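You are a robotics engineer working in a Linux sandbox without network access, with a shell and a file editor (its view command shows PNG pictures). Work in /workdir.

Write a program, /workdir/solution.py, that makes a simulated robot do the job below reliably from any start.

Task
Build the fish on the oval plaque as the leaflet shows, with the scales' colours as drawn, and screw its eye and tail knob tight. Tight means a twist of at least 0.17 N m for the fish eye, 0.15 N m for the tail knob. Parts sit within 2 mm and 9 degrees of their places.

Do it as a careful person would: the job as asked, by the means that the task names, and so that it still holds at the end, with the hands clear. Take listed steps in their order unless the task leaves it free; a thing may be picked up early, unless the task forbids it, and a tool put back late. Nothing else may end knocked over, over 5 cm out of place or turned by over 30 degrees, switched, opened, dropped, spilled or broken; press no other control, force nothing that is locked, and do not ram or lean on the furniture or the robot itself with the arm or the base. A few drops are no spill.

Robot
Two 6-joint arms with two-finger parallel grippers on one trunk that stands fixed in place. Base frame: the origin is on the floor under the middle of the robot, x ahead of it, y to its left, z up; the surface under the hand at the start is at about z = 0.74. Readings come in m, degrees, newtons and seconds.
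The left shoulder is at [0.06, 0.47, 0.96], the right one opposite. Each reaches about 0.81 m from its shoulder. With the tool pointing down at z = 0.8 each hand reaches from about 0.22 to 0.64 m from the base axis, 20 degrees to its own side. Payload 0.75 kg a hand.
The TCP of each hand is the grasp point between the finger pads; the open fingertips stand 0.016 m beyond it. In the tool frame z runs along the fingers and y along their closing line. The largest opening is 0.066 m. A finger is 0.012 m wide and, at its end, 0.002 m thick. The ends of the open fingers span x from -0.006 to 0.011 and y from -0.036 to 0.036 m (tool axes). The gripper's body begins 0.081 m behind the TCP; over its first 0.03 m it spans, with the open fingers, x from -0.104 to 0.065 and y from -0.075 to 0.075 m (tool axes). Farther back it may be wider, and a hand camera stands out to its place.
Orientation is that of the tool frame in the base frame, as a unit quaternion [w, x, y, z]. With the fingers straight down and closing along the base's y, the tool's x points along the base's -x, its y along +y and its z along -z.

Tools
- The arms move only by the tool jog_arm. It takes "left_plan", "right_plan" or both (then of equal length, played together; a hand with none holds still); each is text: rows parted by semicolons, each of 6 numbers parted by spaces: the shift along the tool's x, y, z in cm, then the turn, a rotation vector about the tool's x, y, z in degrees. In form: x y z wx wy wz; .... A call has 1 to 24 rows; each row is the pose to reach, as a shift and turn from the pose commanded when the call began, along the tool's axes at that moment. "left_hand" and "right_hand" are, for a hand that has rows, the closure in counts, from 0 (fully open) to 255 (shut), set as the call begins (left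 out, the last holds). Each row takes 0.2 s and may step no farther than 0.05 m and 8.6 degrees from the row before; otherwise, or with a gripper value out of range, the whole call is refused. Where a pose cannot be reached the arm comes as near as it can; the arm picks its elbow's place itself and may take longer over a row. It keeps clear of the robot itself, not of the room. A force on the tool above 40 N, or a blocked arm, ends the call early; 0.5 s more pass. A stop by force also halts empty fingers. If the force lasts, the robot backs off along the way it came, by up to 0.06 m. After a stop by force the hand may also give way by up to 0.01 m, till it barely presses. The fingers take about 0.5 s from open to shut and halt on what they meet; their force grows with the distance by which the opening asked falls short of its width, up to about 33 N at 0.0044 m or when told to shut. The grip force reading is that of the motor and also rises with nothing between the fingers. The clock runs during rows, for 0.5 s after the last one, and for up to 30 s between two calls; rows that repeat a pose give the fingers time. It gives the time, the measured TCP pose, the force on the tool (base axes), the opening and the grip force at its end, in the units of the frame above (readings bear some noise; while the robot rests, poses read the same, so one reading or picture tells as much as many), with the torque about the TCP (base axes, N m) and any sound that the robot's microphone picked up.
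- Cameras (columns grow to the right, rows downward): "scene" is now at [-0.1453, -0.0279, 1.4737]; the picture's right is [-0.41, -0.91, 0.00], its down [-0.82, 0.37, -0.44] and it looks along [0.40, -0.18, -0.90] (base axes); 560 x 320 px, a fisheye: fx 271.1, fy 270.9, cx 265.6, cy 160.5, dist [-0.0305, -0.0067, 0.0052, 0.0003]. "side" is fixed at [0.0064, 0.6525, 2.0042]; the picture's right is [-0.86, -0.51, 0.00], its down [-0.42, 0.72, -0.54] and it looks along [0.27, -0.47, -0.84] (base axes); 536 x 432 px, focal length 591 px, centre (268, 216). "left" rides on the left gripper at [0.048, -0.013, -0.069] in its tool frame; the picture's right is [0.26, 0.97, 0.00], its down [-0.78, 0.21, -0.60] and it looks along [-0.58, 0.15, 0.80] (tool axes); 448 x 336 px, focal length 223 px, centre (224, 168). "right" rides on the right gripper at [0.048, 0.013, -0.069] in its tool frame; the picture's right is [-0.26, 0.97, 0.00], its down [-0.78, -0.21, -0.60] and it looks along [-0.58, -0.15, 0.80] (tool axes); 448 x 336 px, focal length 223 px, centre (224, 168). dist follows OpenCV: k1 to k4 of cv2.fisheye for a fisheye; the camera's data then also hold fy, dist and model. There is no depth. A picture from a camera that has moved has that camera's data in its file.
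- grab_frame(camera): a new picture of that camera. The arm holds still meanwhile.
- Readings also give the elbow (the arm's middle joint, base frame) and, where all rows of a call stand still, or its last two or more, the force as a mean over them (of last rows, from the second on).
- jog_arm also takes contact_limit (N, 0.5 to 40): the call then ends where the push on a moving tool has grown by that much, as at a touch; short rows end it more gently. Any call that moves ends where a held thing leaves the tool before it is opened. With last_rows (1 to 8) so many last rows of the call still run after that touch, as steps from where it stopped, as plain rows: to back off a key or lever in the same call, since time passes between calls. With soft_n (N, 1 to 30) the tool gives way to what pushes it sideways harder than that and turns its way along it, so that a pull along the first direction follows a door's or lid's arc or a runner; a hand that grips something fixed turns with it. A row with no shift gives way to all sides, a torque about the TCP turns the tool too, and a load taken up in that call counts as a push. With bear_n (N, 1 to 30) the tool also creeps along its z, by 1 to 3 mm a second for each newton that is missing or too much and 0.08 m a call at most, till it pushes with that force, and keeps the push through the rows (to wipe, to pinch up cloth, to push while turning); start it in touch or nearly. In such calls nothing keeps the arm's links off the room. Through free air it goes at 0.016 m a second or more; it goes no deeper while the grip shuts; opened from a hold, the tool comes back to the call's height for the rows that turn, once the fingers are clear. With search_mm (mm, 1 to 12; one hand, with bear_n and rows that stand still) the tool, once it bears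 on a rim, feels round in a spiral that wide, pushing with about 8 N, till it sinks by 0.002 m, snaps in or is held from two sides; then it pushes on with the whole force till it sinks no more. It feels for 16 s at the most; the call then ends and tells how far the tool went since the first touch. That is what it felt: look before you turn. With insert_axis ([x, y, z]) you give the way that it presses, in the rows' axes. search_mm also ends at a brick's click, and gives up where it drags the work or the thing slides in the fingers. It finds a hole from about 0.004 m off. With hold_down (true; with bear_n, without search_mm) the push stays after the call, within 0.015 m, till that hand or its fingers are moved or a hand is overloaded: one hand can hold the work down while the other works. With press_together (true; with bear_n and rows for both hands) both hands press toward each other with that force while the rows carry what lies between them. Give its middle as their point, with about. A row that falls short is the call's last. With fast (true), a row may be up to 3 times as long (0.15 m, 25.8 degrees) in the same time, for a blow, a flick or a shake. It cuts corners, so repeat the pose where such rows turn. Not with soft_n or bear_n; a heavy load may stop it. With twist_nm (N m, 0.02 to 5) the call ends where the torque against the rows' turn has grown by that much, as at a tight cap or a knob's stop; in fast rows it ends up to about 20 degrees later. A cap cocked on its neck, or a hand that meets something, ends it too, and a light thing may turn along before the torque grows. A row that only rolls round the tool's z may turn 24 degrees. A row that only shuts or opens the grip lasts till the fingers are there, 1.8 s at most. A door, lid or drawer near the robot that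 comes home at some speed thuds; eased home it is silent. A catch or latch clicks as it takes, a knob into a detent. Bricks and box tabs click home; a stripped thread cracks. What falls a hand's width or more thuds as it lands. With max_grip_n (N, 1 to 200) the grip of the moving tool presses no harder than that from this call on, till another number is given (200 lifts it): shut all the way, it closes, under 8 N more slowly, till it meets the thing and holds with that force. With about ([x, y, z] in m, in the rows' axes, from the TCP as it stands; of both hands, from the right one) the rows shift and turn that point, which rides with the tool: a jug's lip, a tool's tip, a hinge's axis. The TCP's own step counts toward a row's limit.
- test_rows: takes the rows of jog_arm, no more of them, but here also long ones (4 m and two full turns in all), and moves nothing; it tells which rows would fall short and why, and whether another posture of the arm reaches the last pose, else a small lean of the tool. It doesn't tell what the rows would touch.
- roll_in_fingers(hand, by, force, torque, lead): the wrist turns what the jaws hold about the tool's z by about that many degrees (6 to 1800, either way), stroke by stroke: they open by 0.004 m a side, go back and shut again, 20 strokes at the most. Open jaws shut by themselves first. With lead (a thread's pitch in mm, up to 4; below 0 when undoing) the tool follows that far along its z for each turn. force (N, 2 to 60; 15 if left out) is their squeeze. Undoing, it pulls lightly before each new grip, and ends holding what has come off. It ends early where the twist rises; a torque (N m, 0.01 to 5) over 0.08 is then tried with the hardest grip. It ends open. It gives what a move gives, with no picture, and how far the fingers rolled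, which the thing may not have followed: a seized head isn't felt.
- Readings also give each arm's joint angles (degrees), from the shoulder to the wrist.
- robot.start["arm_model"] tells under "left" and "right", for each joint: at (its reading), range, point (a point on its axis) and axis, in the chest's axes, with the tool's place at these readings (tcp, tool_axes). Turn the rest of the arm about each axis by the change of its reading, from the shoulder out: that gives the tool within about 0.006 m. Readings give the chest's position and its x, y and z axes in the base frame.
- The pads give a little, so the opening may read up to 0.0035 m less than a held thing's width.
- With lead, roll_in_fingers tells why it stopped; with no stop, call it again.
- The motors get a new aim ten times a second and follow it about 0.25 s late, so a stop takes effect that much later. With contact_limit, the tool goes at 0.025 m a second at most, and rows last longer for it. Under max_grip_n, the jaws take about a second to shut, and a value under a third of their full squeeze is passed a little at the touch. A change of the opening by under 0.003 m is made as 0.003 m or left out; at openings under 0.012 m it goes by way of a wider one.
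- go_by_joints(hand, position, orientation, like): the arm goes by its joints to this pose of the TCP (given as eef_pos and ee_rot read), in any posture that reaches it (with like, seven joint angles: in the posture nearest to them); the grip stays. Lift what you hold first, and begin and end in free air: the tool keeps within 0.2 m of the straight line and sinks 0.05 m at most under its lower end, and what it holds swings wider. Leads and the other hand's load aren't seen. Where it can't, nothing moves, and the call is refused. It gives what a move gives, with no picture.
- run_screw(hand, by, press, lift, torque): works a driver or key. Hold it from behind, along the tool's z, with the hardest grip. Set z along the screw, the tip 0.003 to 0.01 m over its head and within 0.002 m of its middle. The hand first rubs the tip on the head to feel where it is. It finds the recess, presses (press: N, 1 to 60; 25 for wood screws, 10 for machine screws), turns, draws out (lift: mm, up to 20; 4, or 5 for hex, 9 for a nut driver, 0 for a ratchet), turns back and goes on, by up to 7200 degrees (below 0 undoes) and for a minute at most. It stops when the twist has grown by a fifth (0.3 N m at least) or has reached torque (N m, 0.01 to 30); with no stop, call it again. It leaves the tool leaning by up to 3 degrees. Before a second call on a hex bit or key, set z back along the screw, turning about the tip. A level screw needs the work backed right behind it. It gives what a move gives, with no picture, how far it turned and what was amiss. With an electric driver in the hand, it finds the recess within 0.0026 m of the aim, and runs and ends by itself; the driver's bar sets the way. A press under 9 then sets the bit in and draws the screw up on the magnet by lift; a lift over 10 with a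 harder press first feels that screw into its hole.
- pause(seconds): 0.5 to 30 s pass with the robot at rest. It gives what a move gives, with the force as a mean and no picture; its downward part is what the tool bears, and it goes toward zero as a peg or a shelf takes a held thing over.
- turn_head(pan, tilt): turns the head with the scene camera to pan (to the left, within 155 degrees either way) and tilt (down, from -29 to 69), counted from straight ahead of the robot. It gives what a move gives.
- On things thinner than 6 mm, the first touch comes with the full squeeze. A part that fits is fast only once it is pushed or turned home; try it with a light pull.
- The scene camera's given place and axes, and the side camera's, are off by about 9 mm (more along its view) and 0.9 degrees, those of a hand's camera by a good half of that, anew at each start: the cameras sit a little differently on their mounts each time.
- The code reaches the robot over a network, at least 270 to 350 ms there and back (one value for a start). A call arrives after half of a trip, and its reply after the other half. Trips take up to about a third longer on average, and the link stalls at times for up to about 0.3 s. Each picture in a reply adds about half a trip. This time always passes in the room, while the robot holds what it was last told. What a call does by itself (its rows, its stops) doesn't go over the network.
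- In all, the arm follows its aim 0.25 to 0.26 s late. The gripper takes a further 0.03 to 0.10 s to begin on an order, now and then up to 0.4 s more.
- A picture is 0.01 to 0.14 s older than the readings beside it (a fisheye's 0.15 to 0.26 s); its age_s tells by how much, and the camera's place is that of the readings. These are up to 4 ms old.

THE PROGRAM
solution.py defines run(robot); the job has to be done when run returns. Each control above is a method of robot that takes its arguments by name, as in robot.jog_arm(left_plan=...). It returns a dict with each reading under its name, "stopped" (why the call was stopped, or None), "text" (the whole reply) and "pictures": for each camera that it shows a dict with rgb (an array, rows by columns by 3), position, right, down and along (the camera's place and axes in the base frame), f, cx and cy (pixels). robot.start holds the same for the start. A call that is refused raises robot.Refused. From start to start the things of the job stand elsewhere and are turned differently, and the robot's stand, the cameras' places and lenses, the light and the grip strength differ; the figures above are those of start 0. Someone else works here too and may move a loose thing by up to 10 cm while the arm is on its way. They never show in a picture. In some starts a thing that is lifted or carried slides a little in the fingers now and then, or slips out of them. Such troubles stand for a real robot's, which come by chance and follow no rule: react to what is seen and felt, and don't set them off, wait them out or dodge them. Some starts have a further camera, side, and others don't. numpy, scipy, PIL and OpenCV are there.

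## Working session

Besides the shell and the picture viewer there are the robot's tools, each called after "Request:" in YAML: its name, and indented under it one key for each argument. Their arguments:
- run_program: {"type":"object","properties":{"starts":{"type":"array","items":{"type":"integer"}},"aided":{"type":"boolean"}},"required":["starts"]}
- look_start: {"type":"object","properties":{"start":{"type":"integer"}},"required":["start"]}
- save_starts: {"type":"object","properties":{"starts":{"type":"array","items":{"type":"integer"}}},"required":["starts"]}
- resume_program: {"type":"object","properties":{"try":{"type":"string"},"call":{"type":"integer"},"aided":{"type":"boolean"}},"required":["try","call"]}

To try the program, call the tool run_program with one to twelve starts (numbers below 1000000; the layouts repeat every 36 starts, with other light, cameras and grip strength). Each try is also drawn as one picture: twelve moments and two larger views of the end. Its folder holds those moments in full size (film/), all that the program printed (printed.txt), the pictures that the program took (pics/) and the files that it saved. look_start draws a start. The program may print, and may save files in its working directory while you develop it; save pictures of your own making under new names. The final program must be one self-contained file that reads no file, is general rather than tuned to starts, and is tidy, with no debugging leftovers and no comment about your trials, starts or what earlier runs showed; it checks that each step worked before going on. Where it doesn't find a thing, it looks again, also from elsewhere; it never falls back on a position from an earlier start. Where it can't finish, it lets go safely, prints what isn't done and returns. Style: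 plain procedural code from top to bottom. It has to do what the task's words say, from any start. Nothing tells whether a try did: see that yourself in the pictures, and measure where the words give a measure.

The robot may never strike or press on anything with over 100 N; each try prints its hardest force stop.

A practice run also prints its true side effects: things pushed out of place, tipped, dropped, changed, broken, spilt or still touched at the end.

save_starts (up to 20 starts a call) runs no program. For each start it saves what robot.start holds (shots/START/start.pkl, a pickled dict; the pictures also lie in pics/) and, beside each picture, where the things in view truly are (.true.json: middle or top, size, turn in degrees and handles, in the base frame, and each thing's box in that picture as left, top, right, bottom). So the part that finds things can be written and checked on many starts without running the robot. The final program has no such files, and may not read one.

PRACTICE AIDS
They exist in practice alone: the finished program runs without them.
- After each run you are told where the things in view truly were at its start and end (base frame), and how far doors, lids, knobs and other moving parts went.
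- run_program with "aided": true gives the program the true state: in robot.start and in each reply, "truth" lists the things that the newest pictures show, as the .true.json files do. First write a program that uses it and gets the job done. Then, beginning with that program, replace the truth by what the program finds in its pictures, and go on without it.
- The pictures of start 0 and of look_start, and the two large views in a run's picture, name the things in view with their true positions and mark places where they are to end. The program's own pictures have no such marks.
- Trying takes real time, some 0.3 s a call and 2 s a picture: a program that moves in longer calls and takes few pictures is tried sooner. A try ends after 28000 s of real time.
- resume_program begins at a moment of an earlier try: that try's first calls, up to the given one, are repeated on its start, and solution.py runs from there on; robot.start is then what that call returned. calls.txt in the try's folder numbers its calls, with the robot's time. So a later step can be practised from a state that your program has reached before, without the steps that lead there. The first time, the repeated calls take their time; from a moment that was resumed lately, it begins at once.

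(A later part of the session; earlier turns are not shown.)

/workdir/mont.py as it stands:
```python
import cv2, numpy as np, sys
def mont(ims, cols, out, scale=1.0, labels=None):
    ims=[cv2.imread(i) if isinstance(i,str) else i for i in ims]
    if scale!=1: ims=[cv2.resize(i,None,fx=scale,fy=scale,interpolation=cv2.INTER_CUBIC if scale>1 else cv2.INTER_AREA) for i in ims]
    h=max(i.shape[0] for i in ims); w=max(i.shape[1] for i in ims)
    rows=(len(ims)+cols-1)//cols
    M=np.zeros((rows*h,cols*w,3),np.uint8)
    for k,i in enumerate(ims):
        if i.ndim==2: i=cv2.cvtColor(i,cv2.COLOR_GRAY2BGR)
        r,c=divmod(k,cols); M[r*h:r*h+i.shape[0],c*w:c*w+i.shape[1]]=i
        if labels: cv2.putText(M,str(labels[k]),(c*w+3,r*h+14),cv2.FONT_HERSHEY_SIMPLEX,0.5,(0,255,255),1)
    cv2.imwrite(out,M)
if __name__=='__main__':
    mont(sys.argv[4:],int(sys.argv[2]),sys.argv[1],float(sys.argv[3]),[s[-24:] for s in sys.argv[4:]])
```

View /workdir/v/a.png

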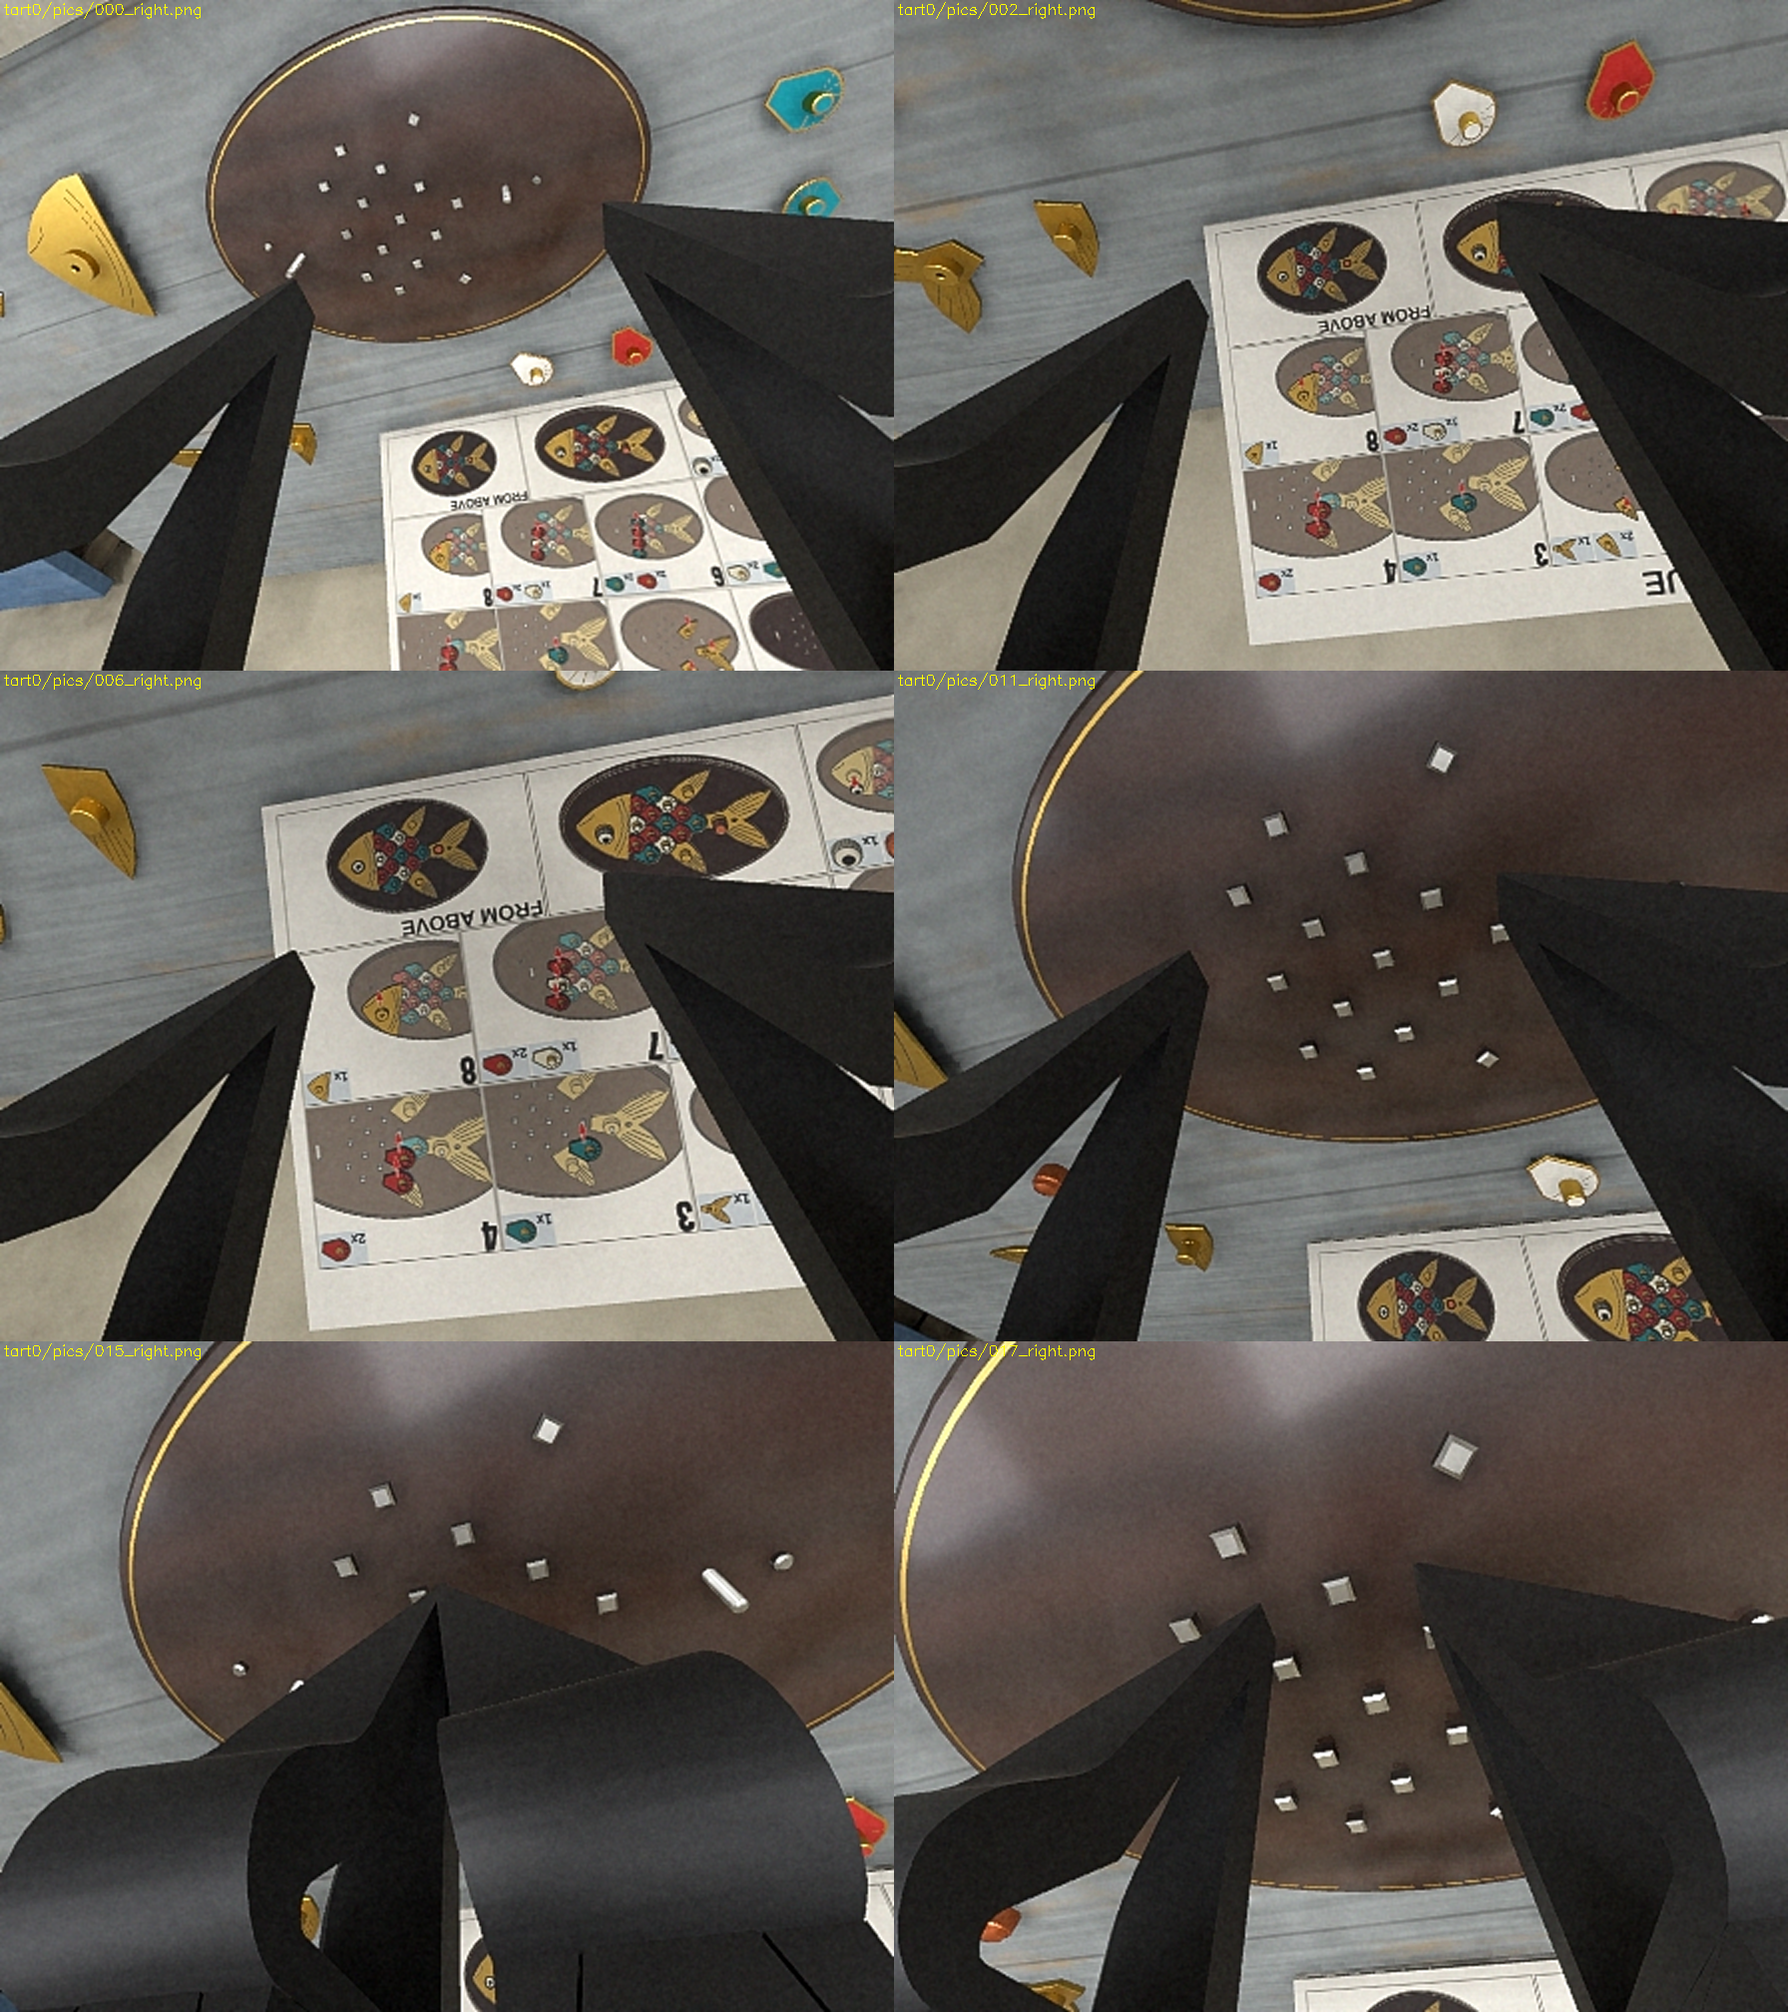

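View /workdir/runs/004_start0/film.png

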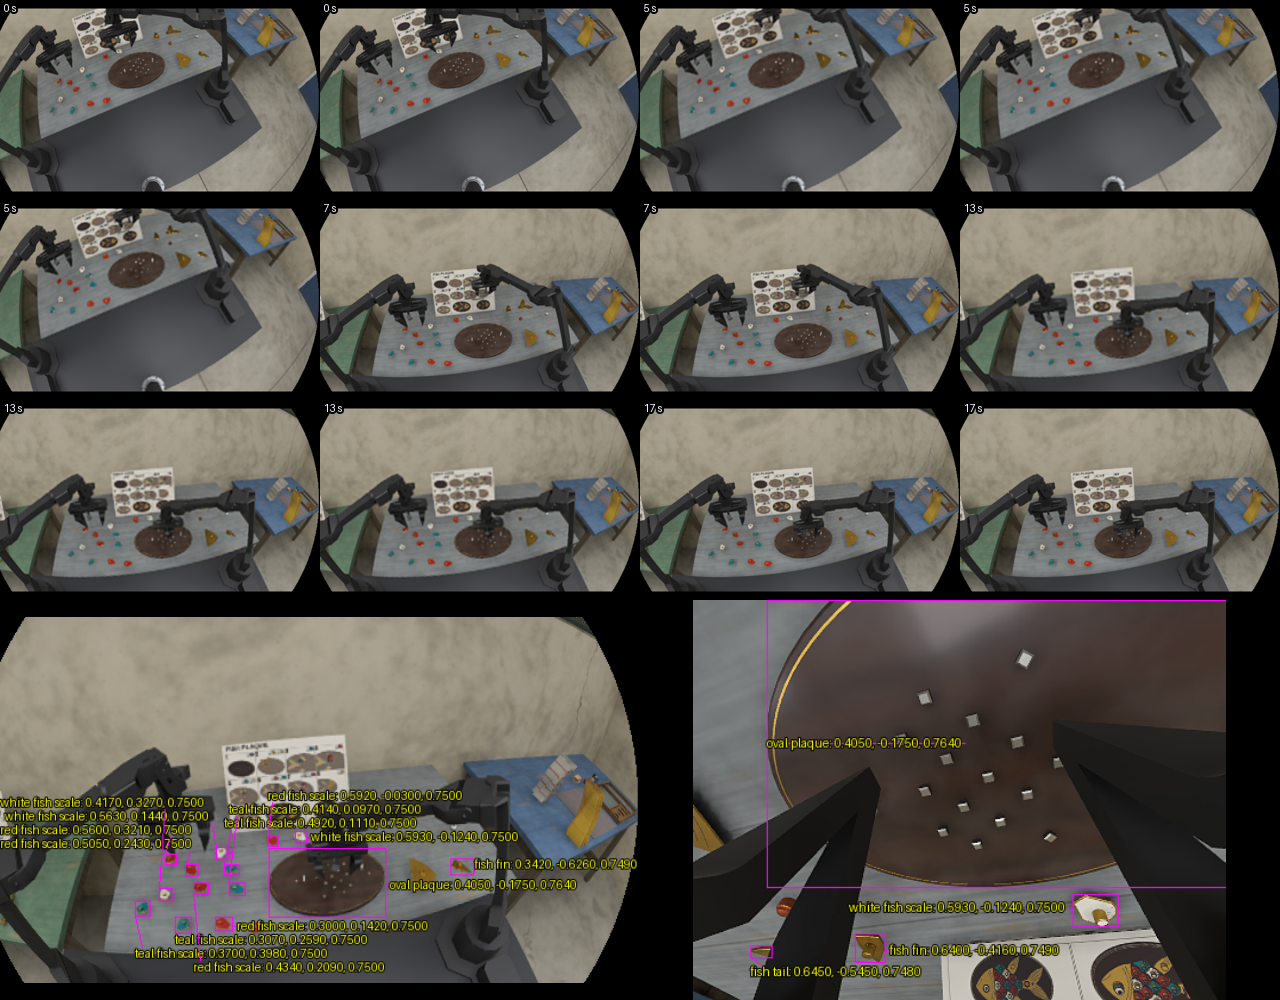

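```bash
cd /workdir; python3 mont.py v/a.png 4 1 shots/{1,2,3,4,5,6,7,8,9,10,11,12,13,14,15,16}/pics/000_right.png; python3 mont.py v/b.png 4 1 shots/{1,2,3,4,5,6,7,8,9,10,11,12,13,14,15,16}/pics/000_left.png
```

```text
(no output)
```

View /workdir/v/a.png

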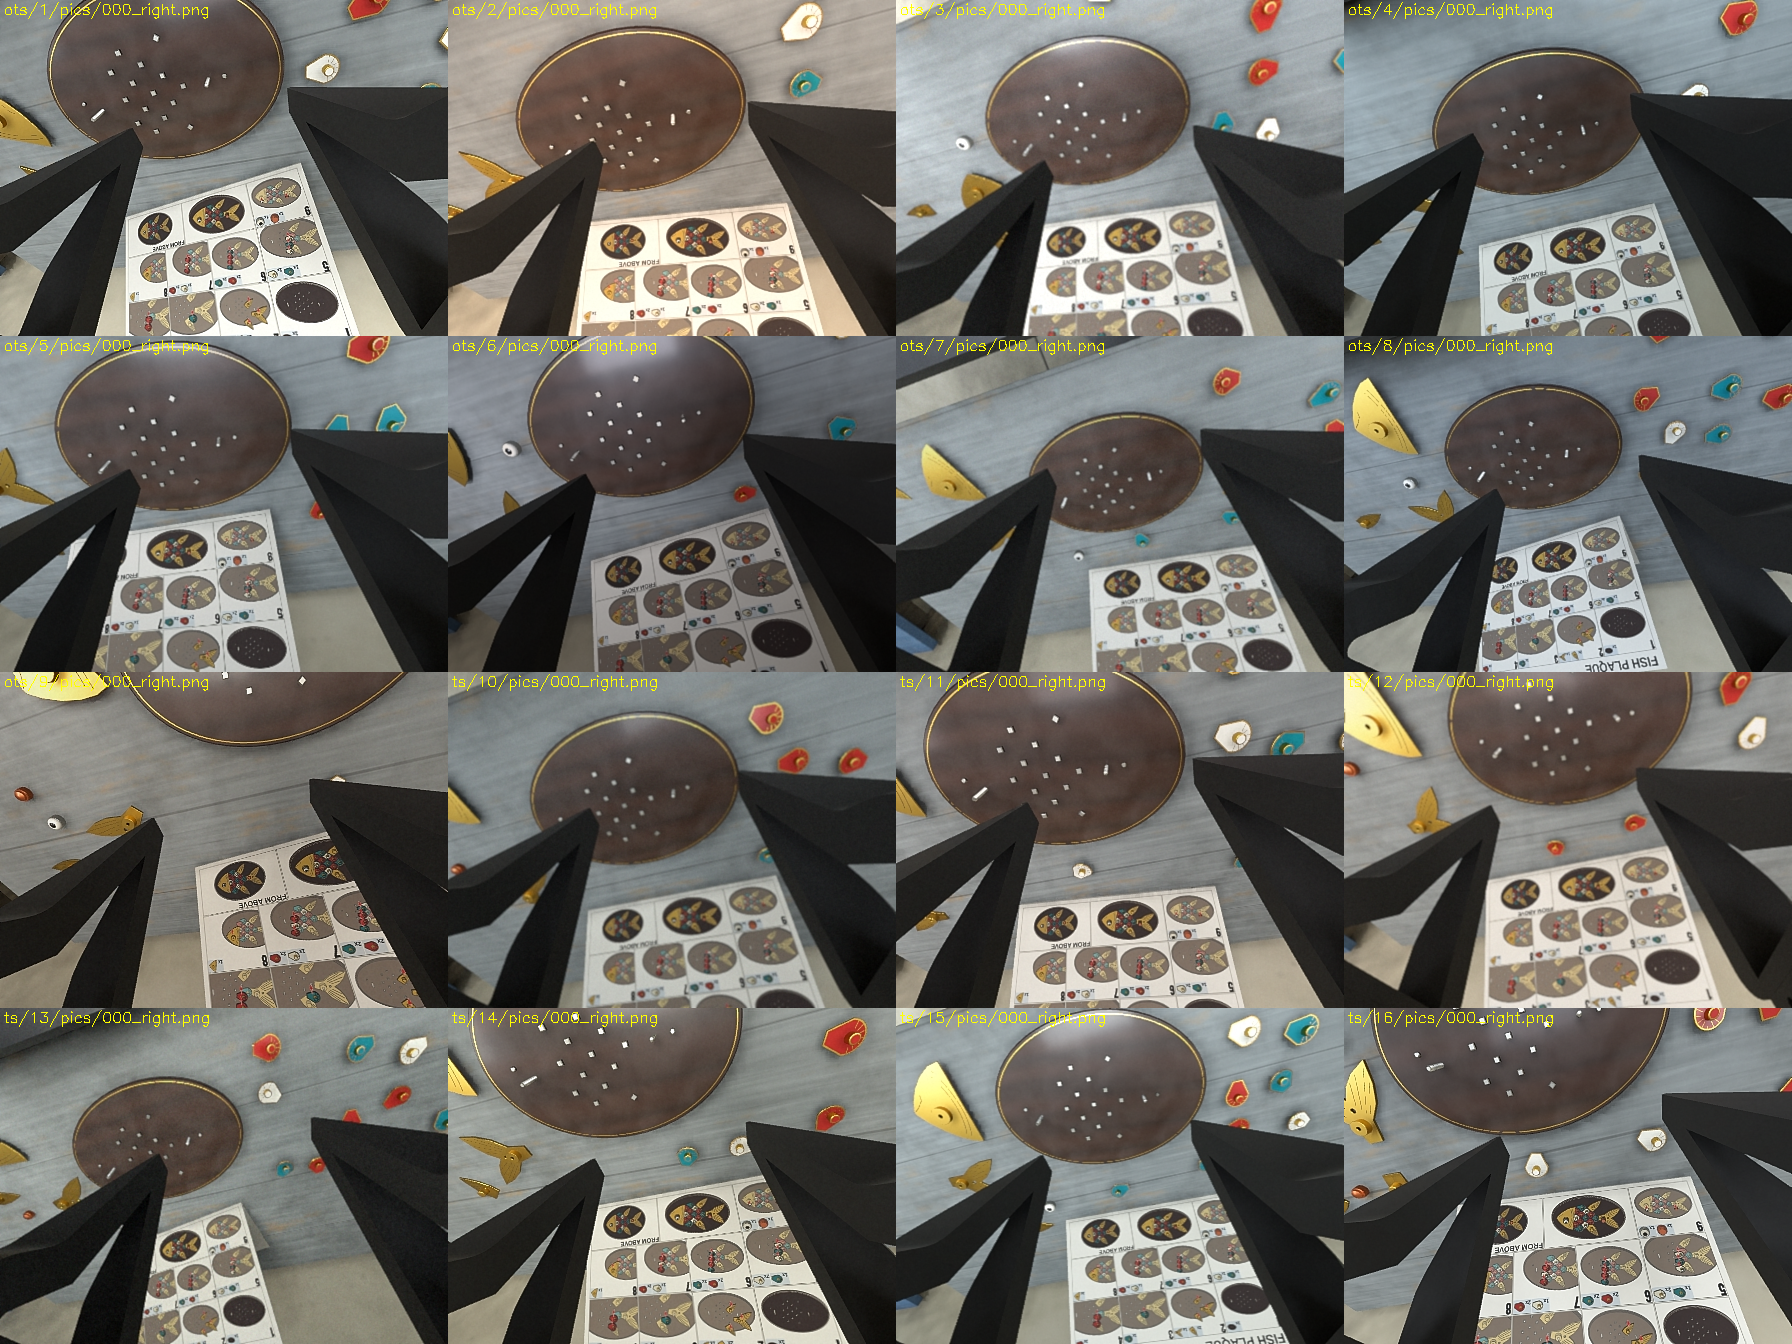

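View /workdir/v/b.png

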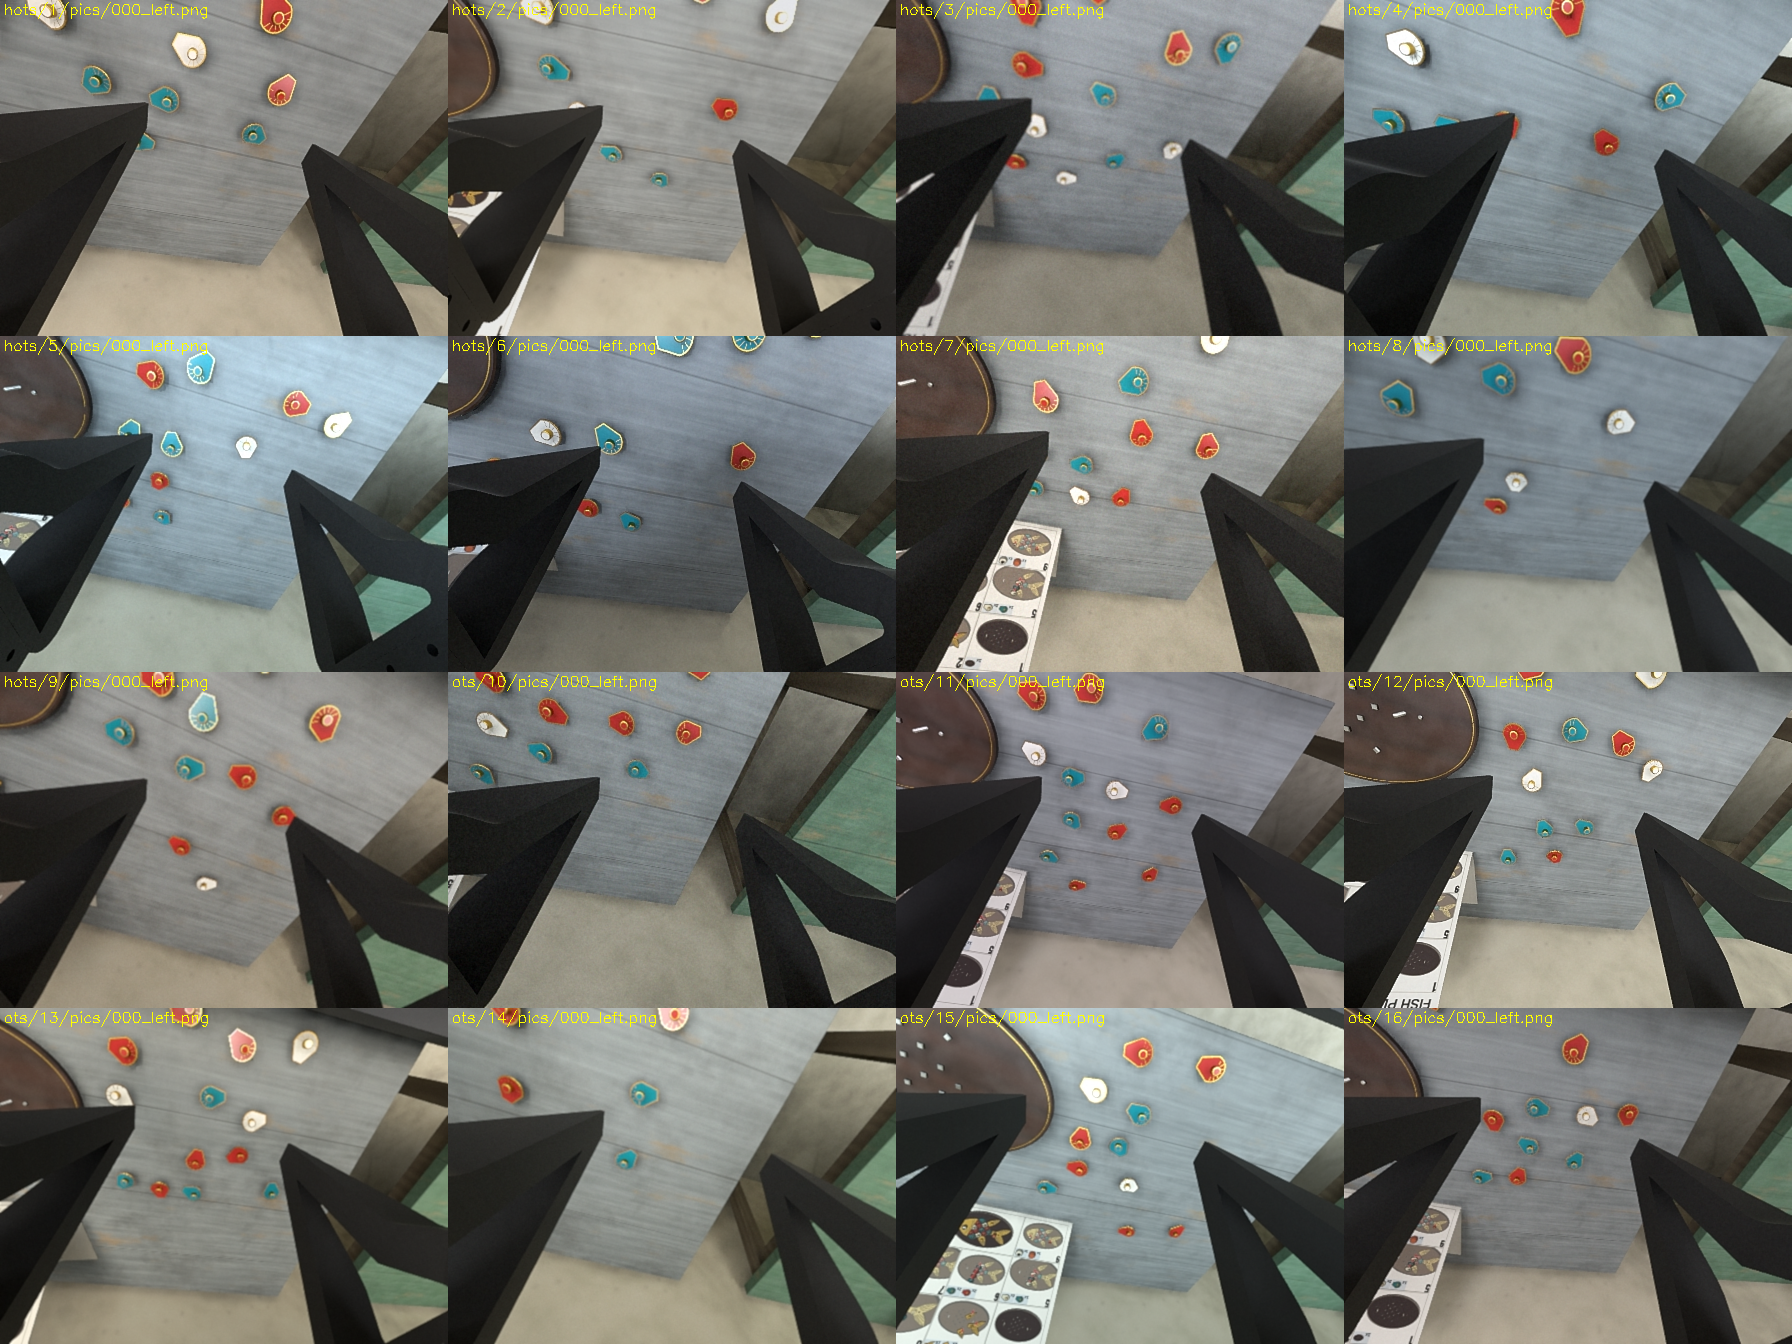

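```bash
cd /workdir; mkdir -p dev; cat > dev/xlib.py <<'E'
import numpy as np, pickle, time, os, sys, cv2
from scipy.spatial.transform import Rotation as Rot
LOG=[]
def quat(R):
    q=Rot.from_matrix(R).as_quat(); return [float(q[3]),float(q[0]),float(q[1]),float(q[2])]
def unquat(q): return Rot.from_quat([q[1],q[2],q[3],q[0]]).as_matrix()
def rv(v): return Rot.from_rotvec(v).as_matrix()
def logR(R): return Rot.from_matrix(R).as_rotvec()
def Rz(a): return rv([0,0,np.radians(a)])
def Ry(a): return rv([0,np.radians(a),0])
def Rx(a): return rv([np.radians(a),0,0])
def pose(R=np.eye(3),p=(0,0,0)):
    T=np.eye(4); T[:3,:3]=R; T[:3,3]=p; return T
def inv(T): return pose(T[:3,:3].T,-T[:3,:3].T@T[:3,3])
R0=np.diag([-1.,1,-1])
def tool(yaw,pitch=0,roll=0): return Rz(yaw)@Ry(-pitch)@R0@Rz(-roll)
def campose(p):
    R=np.array([p['right'],p['down'],p['along']]).T
    u,_,vt=np.linalg.svd(R)
    return pose(u@vt,p['position'])
def meas(r,h): return pose(unquat(r[h+'_ee_rot']),r[h+'_eef_pos'])
IDX=[0,1,3,4,5,6]
def fk(m,q,jac=False):
    T=pose(p=[0,0,0.96]); ax=[];pt=[]
    for k,i in enumerate(IDX):
        a=np.array(m['axis'][i]); a=a/np.linalg.norm(a); p=np.array(m['point'][i])
        ax.append(T[:3,:3]@a); pt.append(T[:3,:3]@p+T[:3,3])
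        R=rv(a*np.radians(q[k]-m['at'][i])); T=T@pose(R,p-R@p)
    R=np.array(m['tool_axes']).T; u,_,vt=np.linalg.svd(R)
    T=T@pose(u@vt,m['tcp'])
    if jac:
        return T,np.array([np.r_[np.cross(a,T[:3,3]-p),a] for a,p in zip(ax,pt)]).T
    return T
def ik(m,T,q0):
    q=np.array(q0,float)
    for it in range(50):
        F,J=fk(m,q,True)
        e=np.r_[T[:3,3]-F[:3,3],logR(T[:3,:3]@F[:3,:3].T)]
        if np.abs(e).max()<1e-7: break
        d=np.degrees(np.linalg.solve(J.T@J+1e-6*np.eye(6),J.T@e))
        q+=d*min(1,15/np.abs(d).max())
    return q
def joints(r,h): return np.array(r[h+'_joint angles'])[IDX]
class X: pass
G=X()
def call(name,**k):
    t=time.time()
    try: r=getattr(G.robot,name)(**k)
    except G.robot.Refused as e:
        print('REFUSED',name,k,e); return None
    if 'time' in r: G.r=r
    if r['stopped']: print('STOPPED',len(LOG),name,r['stopped'])
    LOG.append(dict(name=name,k=k,r=dict(r),cmd={h:c.copy() for h,c in G.cmd.items()},tag=G.tag,real=time.time()-t,last={a:b for a,b in G.r.items() if a not in('pictures','truth','text')}))
    return r
def init(robot):
    G.robot=robot; G.r=robot.start; G.tag=''
    G.cmd={h:meas(G.r,h) for h in('left','right')}
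    LOG.append(dict(name='start',k={},r=dict(robot.start),cmd=dict(G.cmd),tag='',real=0,last={a:b for a,b in G.r.items() if a not in('pictures','truth','text')}))
    if 'left' in robot.start['pictures']:
        G.X={h:inv(meas(G.r,h))@campose(robot.start['pictures'][h]) for h in('left','right')}
    G.m=robot.start.get('arm_model')
def goj(h,T):
    old=G.cmd[h]; G.cmd[h]=T
    r=call('go_by_joints',hand=h,position=[float(x) for x in T[:3,3]],orientation=quat(T[:3,:3]))
    if r is None: G.cmd[h]=old
    return r
def rows(h,Ts):
    out=[]
    for T in Ts:
        D=inv(G.cmd[h])@T
        out.append(' '.join('%.4f'%x for x in np.r_[D[:3,3]*100,np.degrees(logR(D[:3,:3]))]))
    return '; '.join(out)
def path(h,Ts,grip=None,**k):
    while Ts:
        part,Ts=Ts[:24],Ts[24:]
        a={h+'_plan':rows(h,part)}
        if grip is not None: a[h+'_hand']=grip
        old=G.cmd[h]; G.cmd[h]=part[-1]
        r=call('jog_arm',**a,**k)
        if r is None: G.cmd[h]=old; return None
    return r
def line(A,B,step=0.03,ang=7):
    w=logR(A[:3,:3].T@B[:3,:3]); d=B[:3,3]-A[:3,3]
    n=int(max(1,np.ceil(np.linalg.norm(d)/step),np.ceil(np.degrees(np.linalg.norm(w))/ang)))
    return [pose(A[:3,:3]@rv(w*i/n),A[:3,3]+d*i/n) for i in range(1,n+1)]
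def move(h,T,grip=None,step=0.03,hold=0,**k): return path(h,line(G.cmd[h],T,step)+[T]*hold,grip,**k)
def pic(h): return call('grab_frame',camera=h)['pictures'][h]
def aim(h,P,R,dist,px=(224,80)):
    d=np.array([(px[0]-224)/223.3,(px[1]-168)/223.3,1]); d*=dist/np.linalg.norm(d)
    return pose(R,np.array(P)-R@(G.X[h][:3,:3]@d+G.X[h][:3,3]))
def save(): pickle.dump(LOG,open('log.pkl','wb'))
E
cat > dev/t1.py <<'E'
import sys; sys.path.insert(0,'/workdir/dev')
from xlib import *
import json
d=pickle.load(open('shots/0/start.pkl','rb'))
L=pickle.load(open('runs/004_start0/log.pkl','rb'))
for n,k,r in L:
    if 'time' in r:
        T=fk(d['arm_model']['right'],joints(r,'right')); M=meas(r,'right')
        print(n,np.round((T[:3,3]-M[:3,3])*1000,1),np.degrees(logR(T[:3,:3]@M[:3,:3].T)).round(2))
def ray(f,u,v):
    p=json.load(open(f)); C=campose(p); return C[:3,3],C[:3,:3]@np.array([(u-224)/223.3,(v-168)/223.3,1])
def tri(*rs):
    A=0;b=0
    for o,dd in rs:
        dd=dd/np.linalg.norm(dd); M=np.eye(3)-np.outer(dd,dd); A=A+M; b=b+M@o
    return np.linalg.solve(A,b)
P='runs/004_start0/pics/'
print(tri(ray(P+'000_right.json',190,217),ray(P+'002_right.json',155,113),ray(P+'006_right.json',131,68)))
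print(tri(ray(P+'002_right.json',178,323),ray(P+'006_right.json',155,330)))
for s in range(36):
    d=pickle.load(open(f'shots/{s}/start.pkl','rb'))
    o=[]
    for h in('left','right'):
        Xc=inv(meas(d,h))@campose(d['pictures'][h]); o+= [(Xc[:3,3]*1000).round(1),np.degrees(logR(Xc[:3,:3])).round(1)]
    print(s,*o,d['left_eef_pos'],d['right_eef_pos'])
E
python3 dev/t1.py
```

```text
go_by_joints [-0.2  0.3 -0.2] [-0.07  0.04  0.08]
jog_arm [-0.   0.4 -0.6] [-0.02 -0.04  0.13]
go_by_joints [0.1 0.5 0.4] [ 0.09 -0.01 -0.  ]
turn_head [0.1 0.4 0.3] [ 0.09 -0.01 -0.02]
go_by_joints [-0.3 -0.5 -0.6] [-0.09  0.06 -0.  ]
pause [ 0.  -0.3 -0.2] [-0.02 -0.01 -0.  ]
jog_arm [ 0.1 -0.3 -0.3] [-0.02 -0.01 -0.  ]
jog_arm [-0.1  0.4  0.1] [-0.05 -0.08  0.02]
jog_arm [-0.   0.4  0.5] [-0.   -0.01 -0.09]
[ 0.67073462 -0.30224475  0.72409361]
[ 0.73512875 -0.27661332  1.01055681]
0 [ 47.9 -12.4 -68.9] [-31.2 -24.   72.4] [ 46.6  12.3 -68.8] [-25.6 -33.5 100.9] [0.3178, 0.1546, 1.0604] [0.3357, -0.1062, 1.0199]
1 [ 47.4 -13.1 -69.1] [-31.3 -23.9  72.4] [ 48.9  12.  -68.8] [-25.7 -33.4 100.8] [0.3798, 0.1733, 1.0005] [0.3253, -0.1351, 1.0062]
2 [ 47.9 -13.  -69.4] [-31.2 -23.9  72.4] [ 47.6  13.7 -69.1] [-25.6 -33.3 100.8] [0.357, 0.2169, 1.0191] [0.3312, -0.1204, 0.9895]
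3 [ 47.4 -12.9 -68.8] [-31.1 -23.9  72.4] [ 48.4  12.1 -69.2] [-25.5 -33.4 100.8] [0.3418, 0.2399, 1.0346] [0.3493, -0.0474, 1.0284]
4 [ 48.2 -12.7 -69. ] [-31.2 -23.9  72.4] [ 46.8  13.7 -68.7] [-25.6 -33.3 100.8] [0.3508, 0.0224, 0.9714] [0.2778, -0.3508, 1.0081]
5 [ 47.7 -12.5 -68.9] [-31.2 -24.   72.4] [ 47.   11.7 -68.8] [-25.7 -33.4 100.8] [0.3396, 0.243, 1.0435] [0.346, -0.0622, 1.0026]
6 [ 47.6 -12.6 -69.1] [-31.2 -23.8  72.4] [ 47.8  11.4 -68.7] [-25.7 -33.3 100.9] [0.3814, 0.1685, 0.9838] [0.3271, -0.1316, 1.0301]
7 [ 47.9 -12.8 -69. ] [-31.1 -23.9  72.5] [ 49.1  12.6 -69. ] [-25.6 -33.2 100.9] [0.3611, 0.2104, 1.0408] [0.2769, -0.0818, 1.0697]
8 [ 47.9 -13.  -69.5] [-31.2 -23.9  72.4] [ 48.5  13.3 -68.9] [-25.7 -33.3 100.8] [0.3877, 0.2556, 1.0078] [0.2845, -0.048, 1.0793]
9 [ 47.8 -12.7 -69.1] [-31.2 -23.9  72.5] [ 47.2  13.5 -69.2] [-25.7 -33.3 100.8] [0.3419, 0.0852, 1.0025] [0.4351, -0.3574, 0.9943]
10 [ 47.7 -12.3 -69.1] [-31.2 -23.9  72.4] [ 46.4  12.1 -68.8] [-25.7 -33.4 100.8] [0.3867, 0.3578, 1.082] [0.3476, -0.0594, 1.0148]
11 [ 47.9 -13.  -68.8] [-31.1 -24.1  72.3] [ 47.4  14.  -69.2] [-25.6 -33.4 100.8] [0.3125, 0.1644, 1.0762] [0.3339, -0.1114, 0.9879]
12 [ 48.4 -12.8 -69.1] [-31.1 -24.   72.5] [ 46.8  14.  -68.8] [-25.5 -33.4 100.9] [0.3022, 0.1843, 1.0784] [0.3389, -0.0967, 1.0343]
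13 [ 47.8 -13.  -69.2] [-31.1 -23.9  72.4] [ 47.8  13.9 -68.7] [-25.6 -33.4 100.8] [0.2743, 0.0892, 1.0522] [0.273, -0.094, 1.0705]
14 [ 48.2 -12.5 -69. ] [-31.2 -23.9  72.4] [ 46.6  13.2 -69. ] [-25.7 -33.5 100.8] [0.3869, 0.4051, 1.0335] [0.352, -0.0231, 1.0078]
15 [ 48.2 -12.5 -69.2] [-31.2 -24.   72.4] [ 46.8  13.6 -69. ] [-25.7 -33.4 100.8] [0.2752, 0.0886, 1.0547] [0.3264, -0.1332, 1.059]
16 [ 47.5 -12.6 -68.6] [-31.2 -23.9  72.4] [ 48.7  12.3 -69. ] [-25.6 -33.3 100.7] [0.2765, 0.0833, 1.0719] [0.4262, -0.2476, 0.9929]
17 [ 47.3 -12.4 -69. ] [-31.1 -23.9  72.5] [ 47.8  11.2 -68.7] [-25.5 -33.3 100.8] [0.3135, 0.1635, 1.0341] [0.3807, -0.1687, 0.983]
18 [ 47.9 -12.  -69.2] [-31.1 -23.9  72.5] [ 46.2  12.5 -68.8] [-25.6 -33.3 100.9] [0.3484, 0.0515, 1.0234] [0.3584, -0.2141, 1.0424]
19 [ 47.9 -12.4 -68.9] [-31.2 -24.   72.3] [ 46.2  12.3 -68.5] [-25.7 -33.3 100.7] [0.3361, 0.1073, 1.0155] [0.3087, -0.1718, 1.0681]
20 [ 47.7 -12.2 -69. ] [-31.3 -24.   72.5] [ 46.5  12.3 -68.7] [-25.7 -33.4 100.8] [0.3814, 0.3425, 1.0053] [0.287, -0.0106, 0.9514]
21 [ 48.2 -12.6 -69.2] [-31.2 -24.   72.4] [ 46.7  13.4 -68.6] [-25.7 -33.4 100.8] [0.282, 0.0625, 1.0681] [0.4167, -0.2769, 0.988]
22 [ 47.6 -13.1 -68.9] [-31.1 -24.   72.5] [ 48.7  13.6 -68.8] [-25.7 -33.3 100.9] [0.3932, 0.4551, 1.0261] [0.4028, -0.5819, 0.9426]
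23 [ 47.8 -12.2 -69.1] [-31.2 -23.9  72.4] [ 46.2  12.3 -68.9] [-25.7 -33.3 100.8] [0.3408, 0.0893, 0.9742] [0.3199, -0.1491, 1.0594]
24 [ 47.4 -12.4 -69.3] [-31.1 -23.8  72.4] [ 47.   11.8 -69. ] [-25.6 -33.3 100.8] [0.3524, 0.0054, 1.0061] [0.3597, -0.3377, 1.0576]
25 [ 48.1 -13.  -69. ] [-31.1 -24.   72.5] [ 48.1  13.9 -68.9] [-25.7 -33.4 100.9] [0.3737, 0.3077, 0.9811] [0.3424, -0.0824, 1.0088]
26 [ 48.  -12.3 -69.1] [-31.2 -23.7  72.3] [ 46.5  12.3 -69. ] [-25.6 -33.3 100.7] [0.3314, 0.1217, 1.0403] [0.3606, -0.2102, 1.0353]
27 [ 48.1 -12.7 -69.1] [-31.  -23.8  72.3] [ 46.8  13.6 -68.9] [-25.5 -33.4 100.8] [0.3187, 0.1519, 1.0282] [0.272, -0.0962, 1.0569]
28 [ 48.3 -13.  -68.8] [-31.1 -23.9  72.4] [ 47.6  14.4 -68.7] [-25.6 -33.4 100.8] [0.4146, 0.2423, 1.0233] [0.3847, -0.1589, 0.9779]
29 [ 48.1 -12.1 -69.3] [-31.  -24.   72.4] [ 46.6  12.4 -69. ] [-25.6 -33.4 100.8] [0.412, 0.2623, 1.013] [0.3387, -0.0976, 1.0078]
30 [ 48.  -12.9 -69. ] [-31.2 -24.1  72.4] [ 48.2  14.2 -68.8] [-25.7 -33.5 100.8] [0.3679, 0.1968, 0.9784] [0.3325, -0.1149, 0.9912]
31 [ 47.6 -12.9 -69.3] [-31.1 -23.7  72.3] [ 48.5  12.2 -69. ] [-25.6 -33.1 100.7] [0.313, 0.1648, 1.0758] [0.3426, -0.0854, 1.0241]
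32 [ 47.  -12.7 -69.3] [-31.2 -23.9  72.3] [ 48.7  12.  -69.1] [-25.7 -33.4 100.7] [0.3434, 0.079, 1.0317] [0.3135, -0.1628, 1.082]
33 [ 47.8 -13.  -69. ] [-31.2 -24.   72.4] [ 49.1  13.3 -68.8] [-25.8 -33.4 100.7] [0.2622, 0.1214, 1.0822] [0.2688, -0.1054, 1.0731]
34 [ 47.6 -12.4 -69.2] [-31.2 -23.9  72.5] [ 48.   10.8 -68.5] [-25.8 -33.3 100.8] [0.3527, 0.2247, 1.0453] [0.3431, -0.0778, 1.0034]
35 [ 48.  -12.9 -68.9] [-31.2 -23.9  72.3] [ 47.2  14.1 -69. ] [-25.6 -33.4 100.8] [0.3686, 0.1948, 1.0019] [0.3368, -0.1022, 1.0321]
```

```bash
cd /workdir; cat > dev/e1.py <<'E'
def run(robot):
    init(robot)
    h='right'
    G.tag='leaf'
    # leaflet panels
    for z,x in((0.79,0.67),(0.87,0.695),(0.955,0.72)):
        for y in(-0.25,-0.16,-0.07,0.02):
            T=aim(h,[x,y,z],tool(20,60),0.15,(224,70))
            print(T[:3,3])
            if goj(h,T): pic(h)
    goj(h,pose(tool(20),[0.4,-0.2,0.95]))
    G.tag='plaque'
    for yaw,pitch,roll,dist in[(40,0,0,0.25),(40,0,-40,0.2),(40,0,-90,0.2),(40,0,-130,0.22),(40,0,50,0.2),(40,0,100,0.2),(40,0,150,0.22),(40,30,0,0.25),(40,30,0,0.35),(40,40,60,0.22),(40,40,-60,0.22),(40,-20,0,0.2),(100,25,0,0.2),(-30,25,0,0.2),(40,30,170,0.2),(40,35,120,0.18)]:
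        T=aim(h,[0.405,-0.19,0.755],tool(yaw,pitch,roll),dist,(224,70))
        print(T[:3,3])
        if T[2,3]>0.81 and goj(h,T): pic(h)
    save()
E
cat dev/xlib.py dev/e1.py > solution.py
```

```text
(no output)
```

Request:
run_program:
  starts: [0]
  aided: true

```text
start 0: the program ran to its end; ended at 74 s after 56 calls; force stops 0; side effects: none; picture: runs/005_start0/film.png
truly, at the start (base frame, m): oval plaque middle [0.405, -0.175, 0.764], turned -92.0 degrees; fish tail middle [0.645, -0.545, 0.748], turned 109.0 degrees; fish fin middle [0.64, -0.416, 0.749], turned -16.0 degrees; fish fin middle [0.342, -0.626, 0.749], turned -139.0 degrees; teal fish scale middle [0.307, 0.259, 0.75], turned 129.0 degrees; red fish scale middle [0.505, 0.243, 0.75], turned -140.0 degrees; red fish scale middle [0.56, 0.321, 0.75], turned -23.0 degrees; white fish scale middle [0.593, -0.124, 0.75], turned -141.0 degrees; teal fish scale middle [0.492, 0.111, 0.75], turned 59.0 degrees; white fish scale middle [0.563, 0.144, 0.75], turned 166.0 degrees; teal fish scale middle [0.37, 0.398, 0.75], turned -22.0 degrees; red fish scale middle [0.3, 0.142, 0.75], turned -115.0 degrees; red fish scale middle [0.434, 0.209, 0.75], turned -85.0 degrees; teal fish scale middle [0.414, 0.097, 0.75], turned -119.0 degrees; red fish scale middle [0.592, -0.03, 0.75], turned -164.0 degrees; white fish scale middle [0.417, 0.327, 0.75], turned 22.0 degrees
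truly, at the end (base frame, m): oval plaque middle [0.405, -0.175, 0.764], turned -92.0 degrees; fish tail middle [0.645, -0.545, 0.748], turned 109.0 degrees; fish fin middle [0.64, -0.416, 0.749], turned -16.0 degrees; fish fin middle [0.342, -0.626, 0.749], turned -139.0 degrees; teal fish scale middle [0.307, 0.259, 0.75], turned 129.0 degrees; red fish scale middle [0.505, 0.243, 0.75], turned -140.0 degrees; red fish scale middle [0.56, 0.321, 0.75], turned -23.0 degrees; white fish scale middle [0.593, -0.124, 0.75], turned -141.0 degrees; teal fish scale middle [0.492, 0.111, 0.75], turned 59.0 degrees; white fish scale middle [0.563, 0.144, 0.75], turned 166.0 degrees; teal fish scale middle [0.37, 0.398, 0.75], turned -22.0 degrees; red fish scale middle [0.3, 0.142, 0.75], turned -115.0 degrees; red fish scale middle [0.434, 0.209, 0.75], turned -85.0 degrees; teal fish scale middle [0.414, 0.097, 0.75], turned -119.0 degrees; red fish scale middle [0.592, -0.03, 0.75], turned -164.0 degrees; white fish scale middle [0.417, 0.327, 0.75], turned 22.0 degrees
[ 0.61483101 -0.2737494   0.84090118]
[ 0.61483101 -0.1837494   0.84090118]
[ 0.61483101 -0.0937494   0.84090118]
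[ 0.61483101 -0.0037494   0.84090118]
[ 0.63983101 -0.2737494   0.92090118]
[ 0.63983101 -0.1837494   0.92090118]
[ 0.63983101 -0.0937494   0.92090118]
[ 0.63983101 -0.0037494   0.92090118]
[ 0.66483101 -0.2737494   1.00590118]
[ 0.66483101 -0.1837494   1.00590118]
[ 0.66483101 -0.0937494   1.00590118]
[ 0.66483101 -0.0037494   1.00590118]
REFUSED go_by_joints {'hand': 'right', 'position': [0.6648310137944295, -0.0037493994321421385, 1.005901176162535], 'orientation': [0.4924038765061039, -0.1503837331804353, 0.8528685319524433, 0.08682408883346514]} it found no way there; nothing moved
[ 0.39763999 -0.19301675  0.92982734]
[ 0.40826108 -0.19051413  0.88110442]
[ 0.40670233 -0.19282861  0.88110442]
[ 0.4056595  -0.18892576  0.90059359]
[ 0.40551413 -0.18673892  0.88110442]
[ 0.40283235 -0.18750997  0.88110442]
[ 0.40617244 -0.19046294  0.90059359]
[ 0.33145489 -0.24855264  0.9026163 ]
[ 0.27597841 -0.28744255  0.97616856]
[ 0.33304483 -0.25116154  0.86581878]
[ 0.33251916 -0.24917374  0.86655303]
[ 0.44071765 -0.16070049  0.87238404]
[ 0.41424751 -0.23948446  0.87066761]
[ 0.36114852 -0.16527601  0.87066761]
[ 0.3539384  -0.23144559  0.8626485 ]
[ 0.35191752 -0.22485202  0.84099392]
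```

```bash
cd /workdir; ls runs/005_start0/pics/*right.png | wc -l; python3 - <<'E'
import glob,cv2
from mont import mont
f=sorted(glob.glob('runs/005_start0/pics/*right.png'))[1:]
ims=[cv2.imread(x)[:230][::-1,::-1] for x in f[:11]]
mont(ims[:4],2,'v/a.png',2.2); mont(ims[4:],2,'v/b.png',2.2)
mont(f[11:],4,'v/c.png',1)
E
```

```text
28
```

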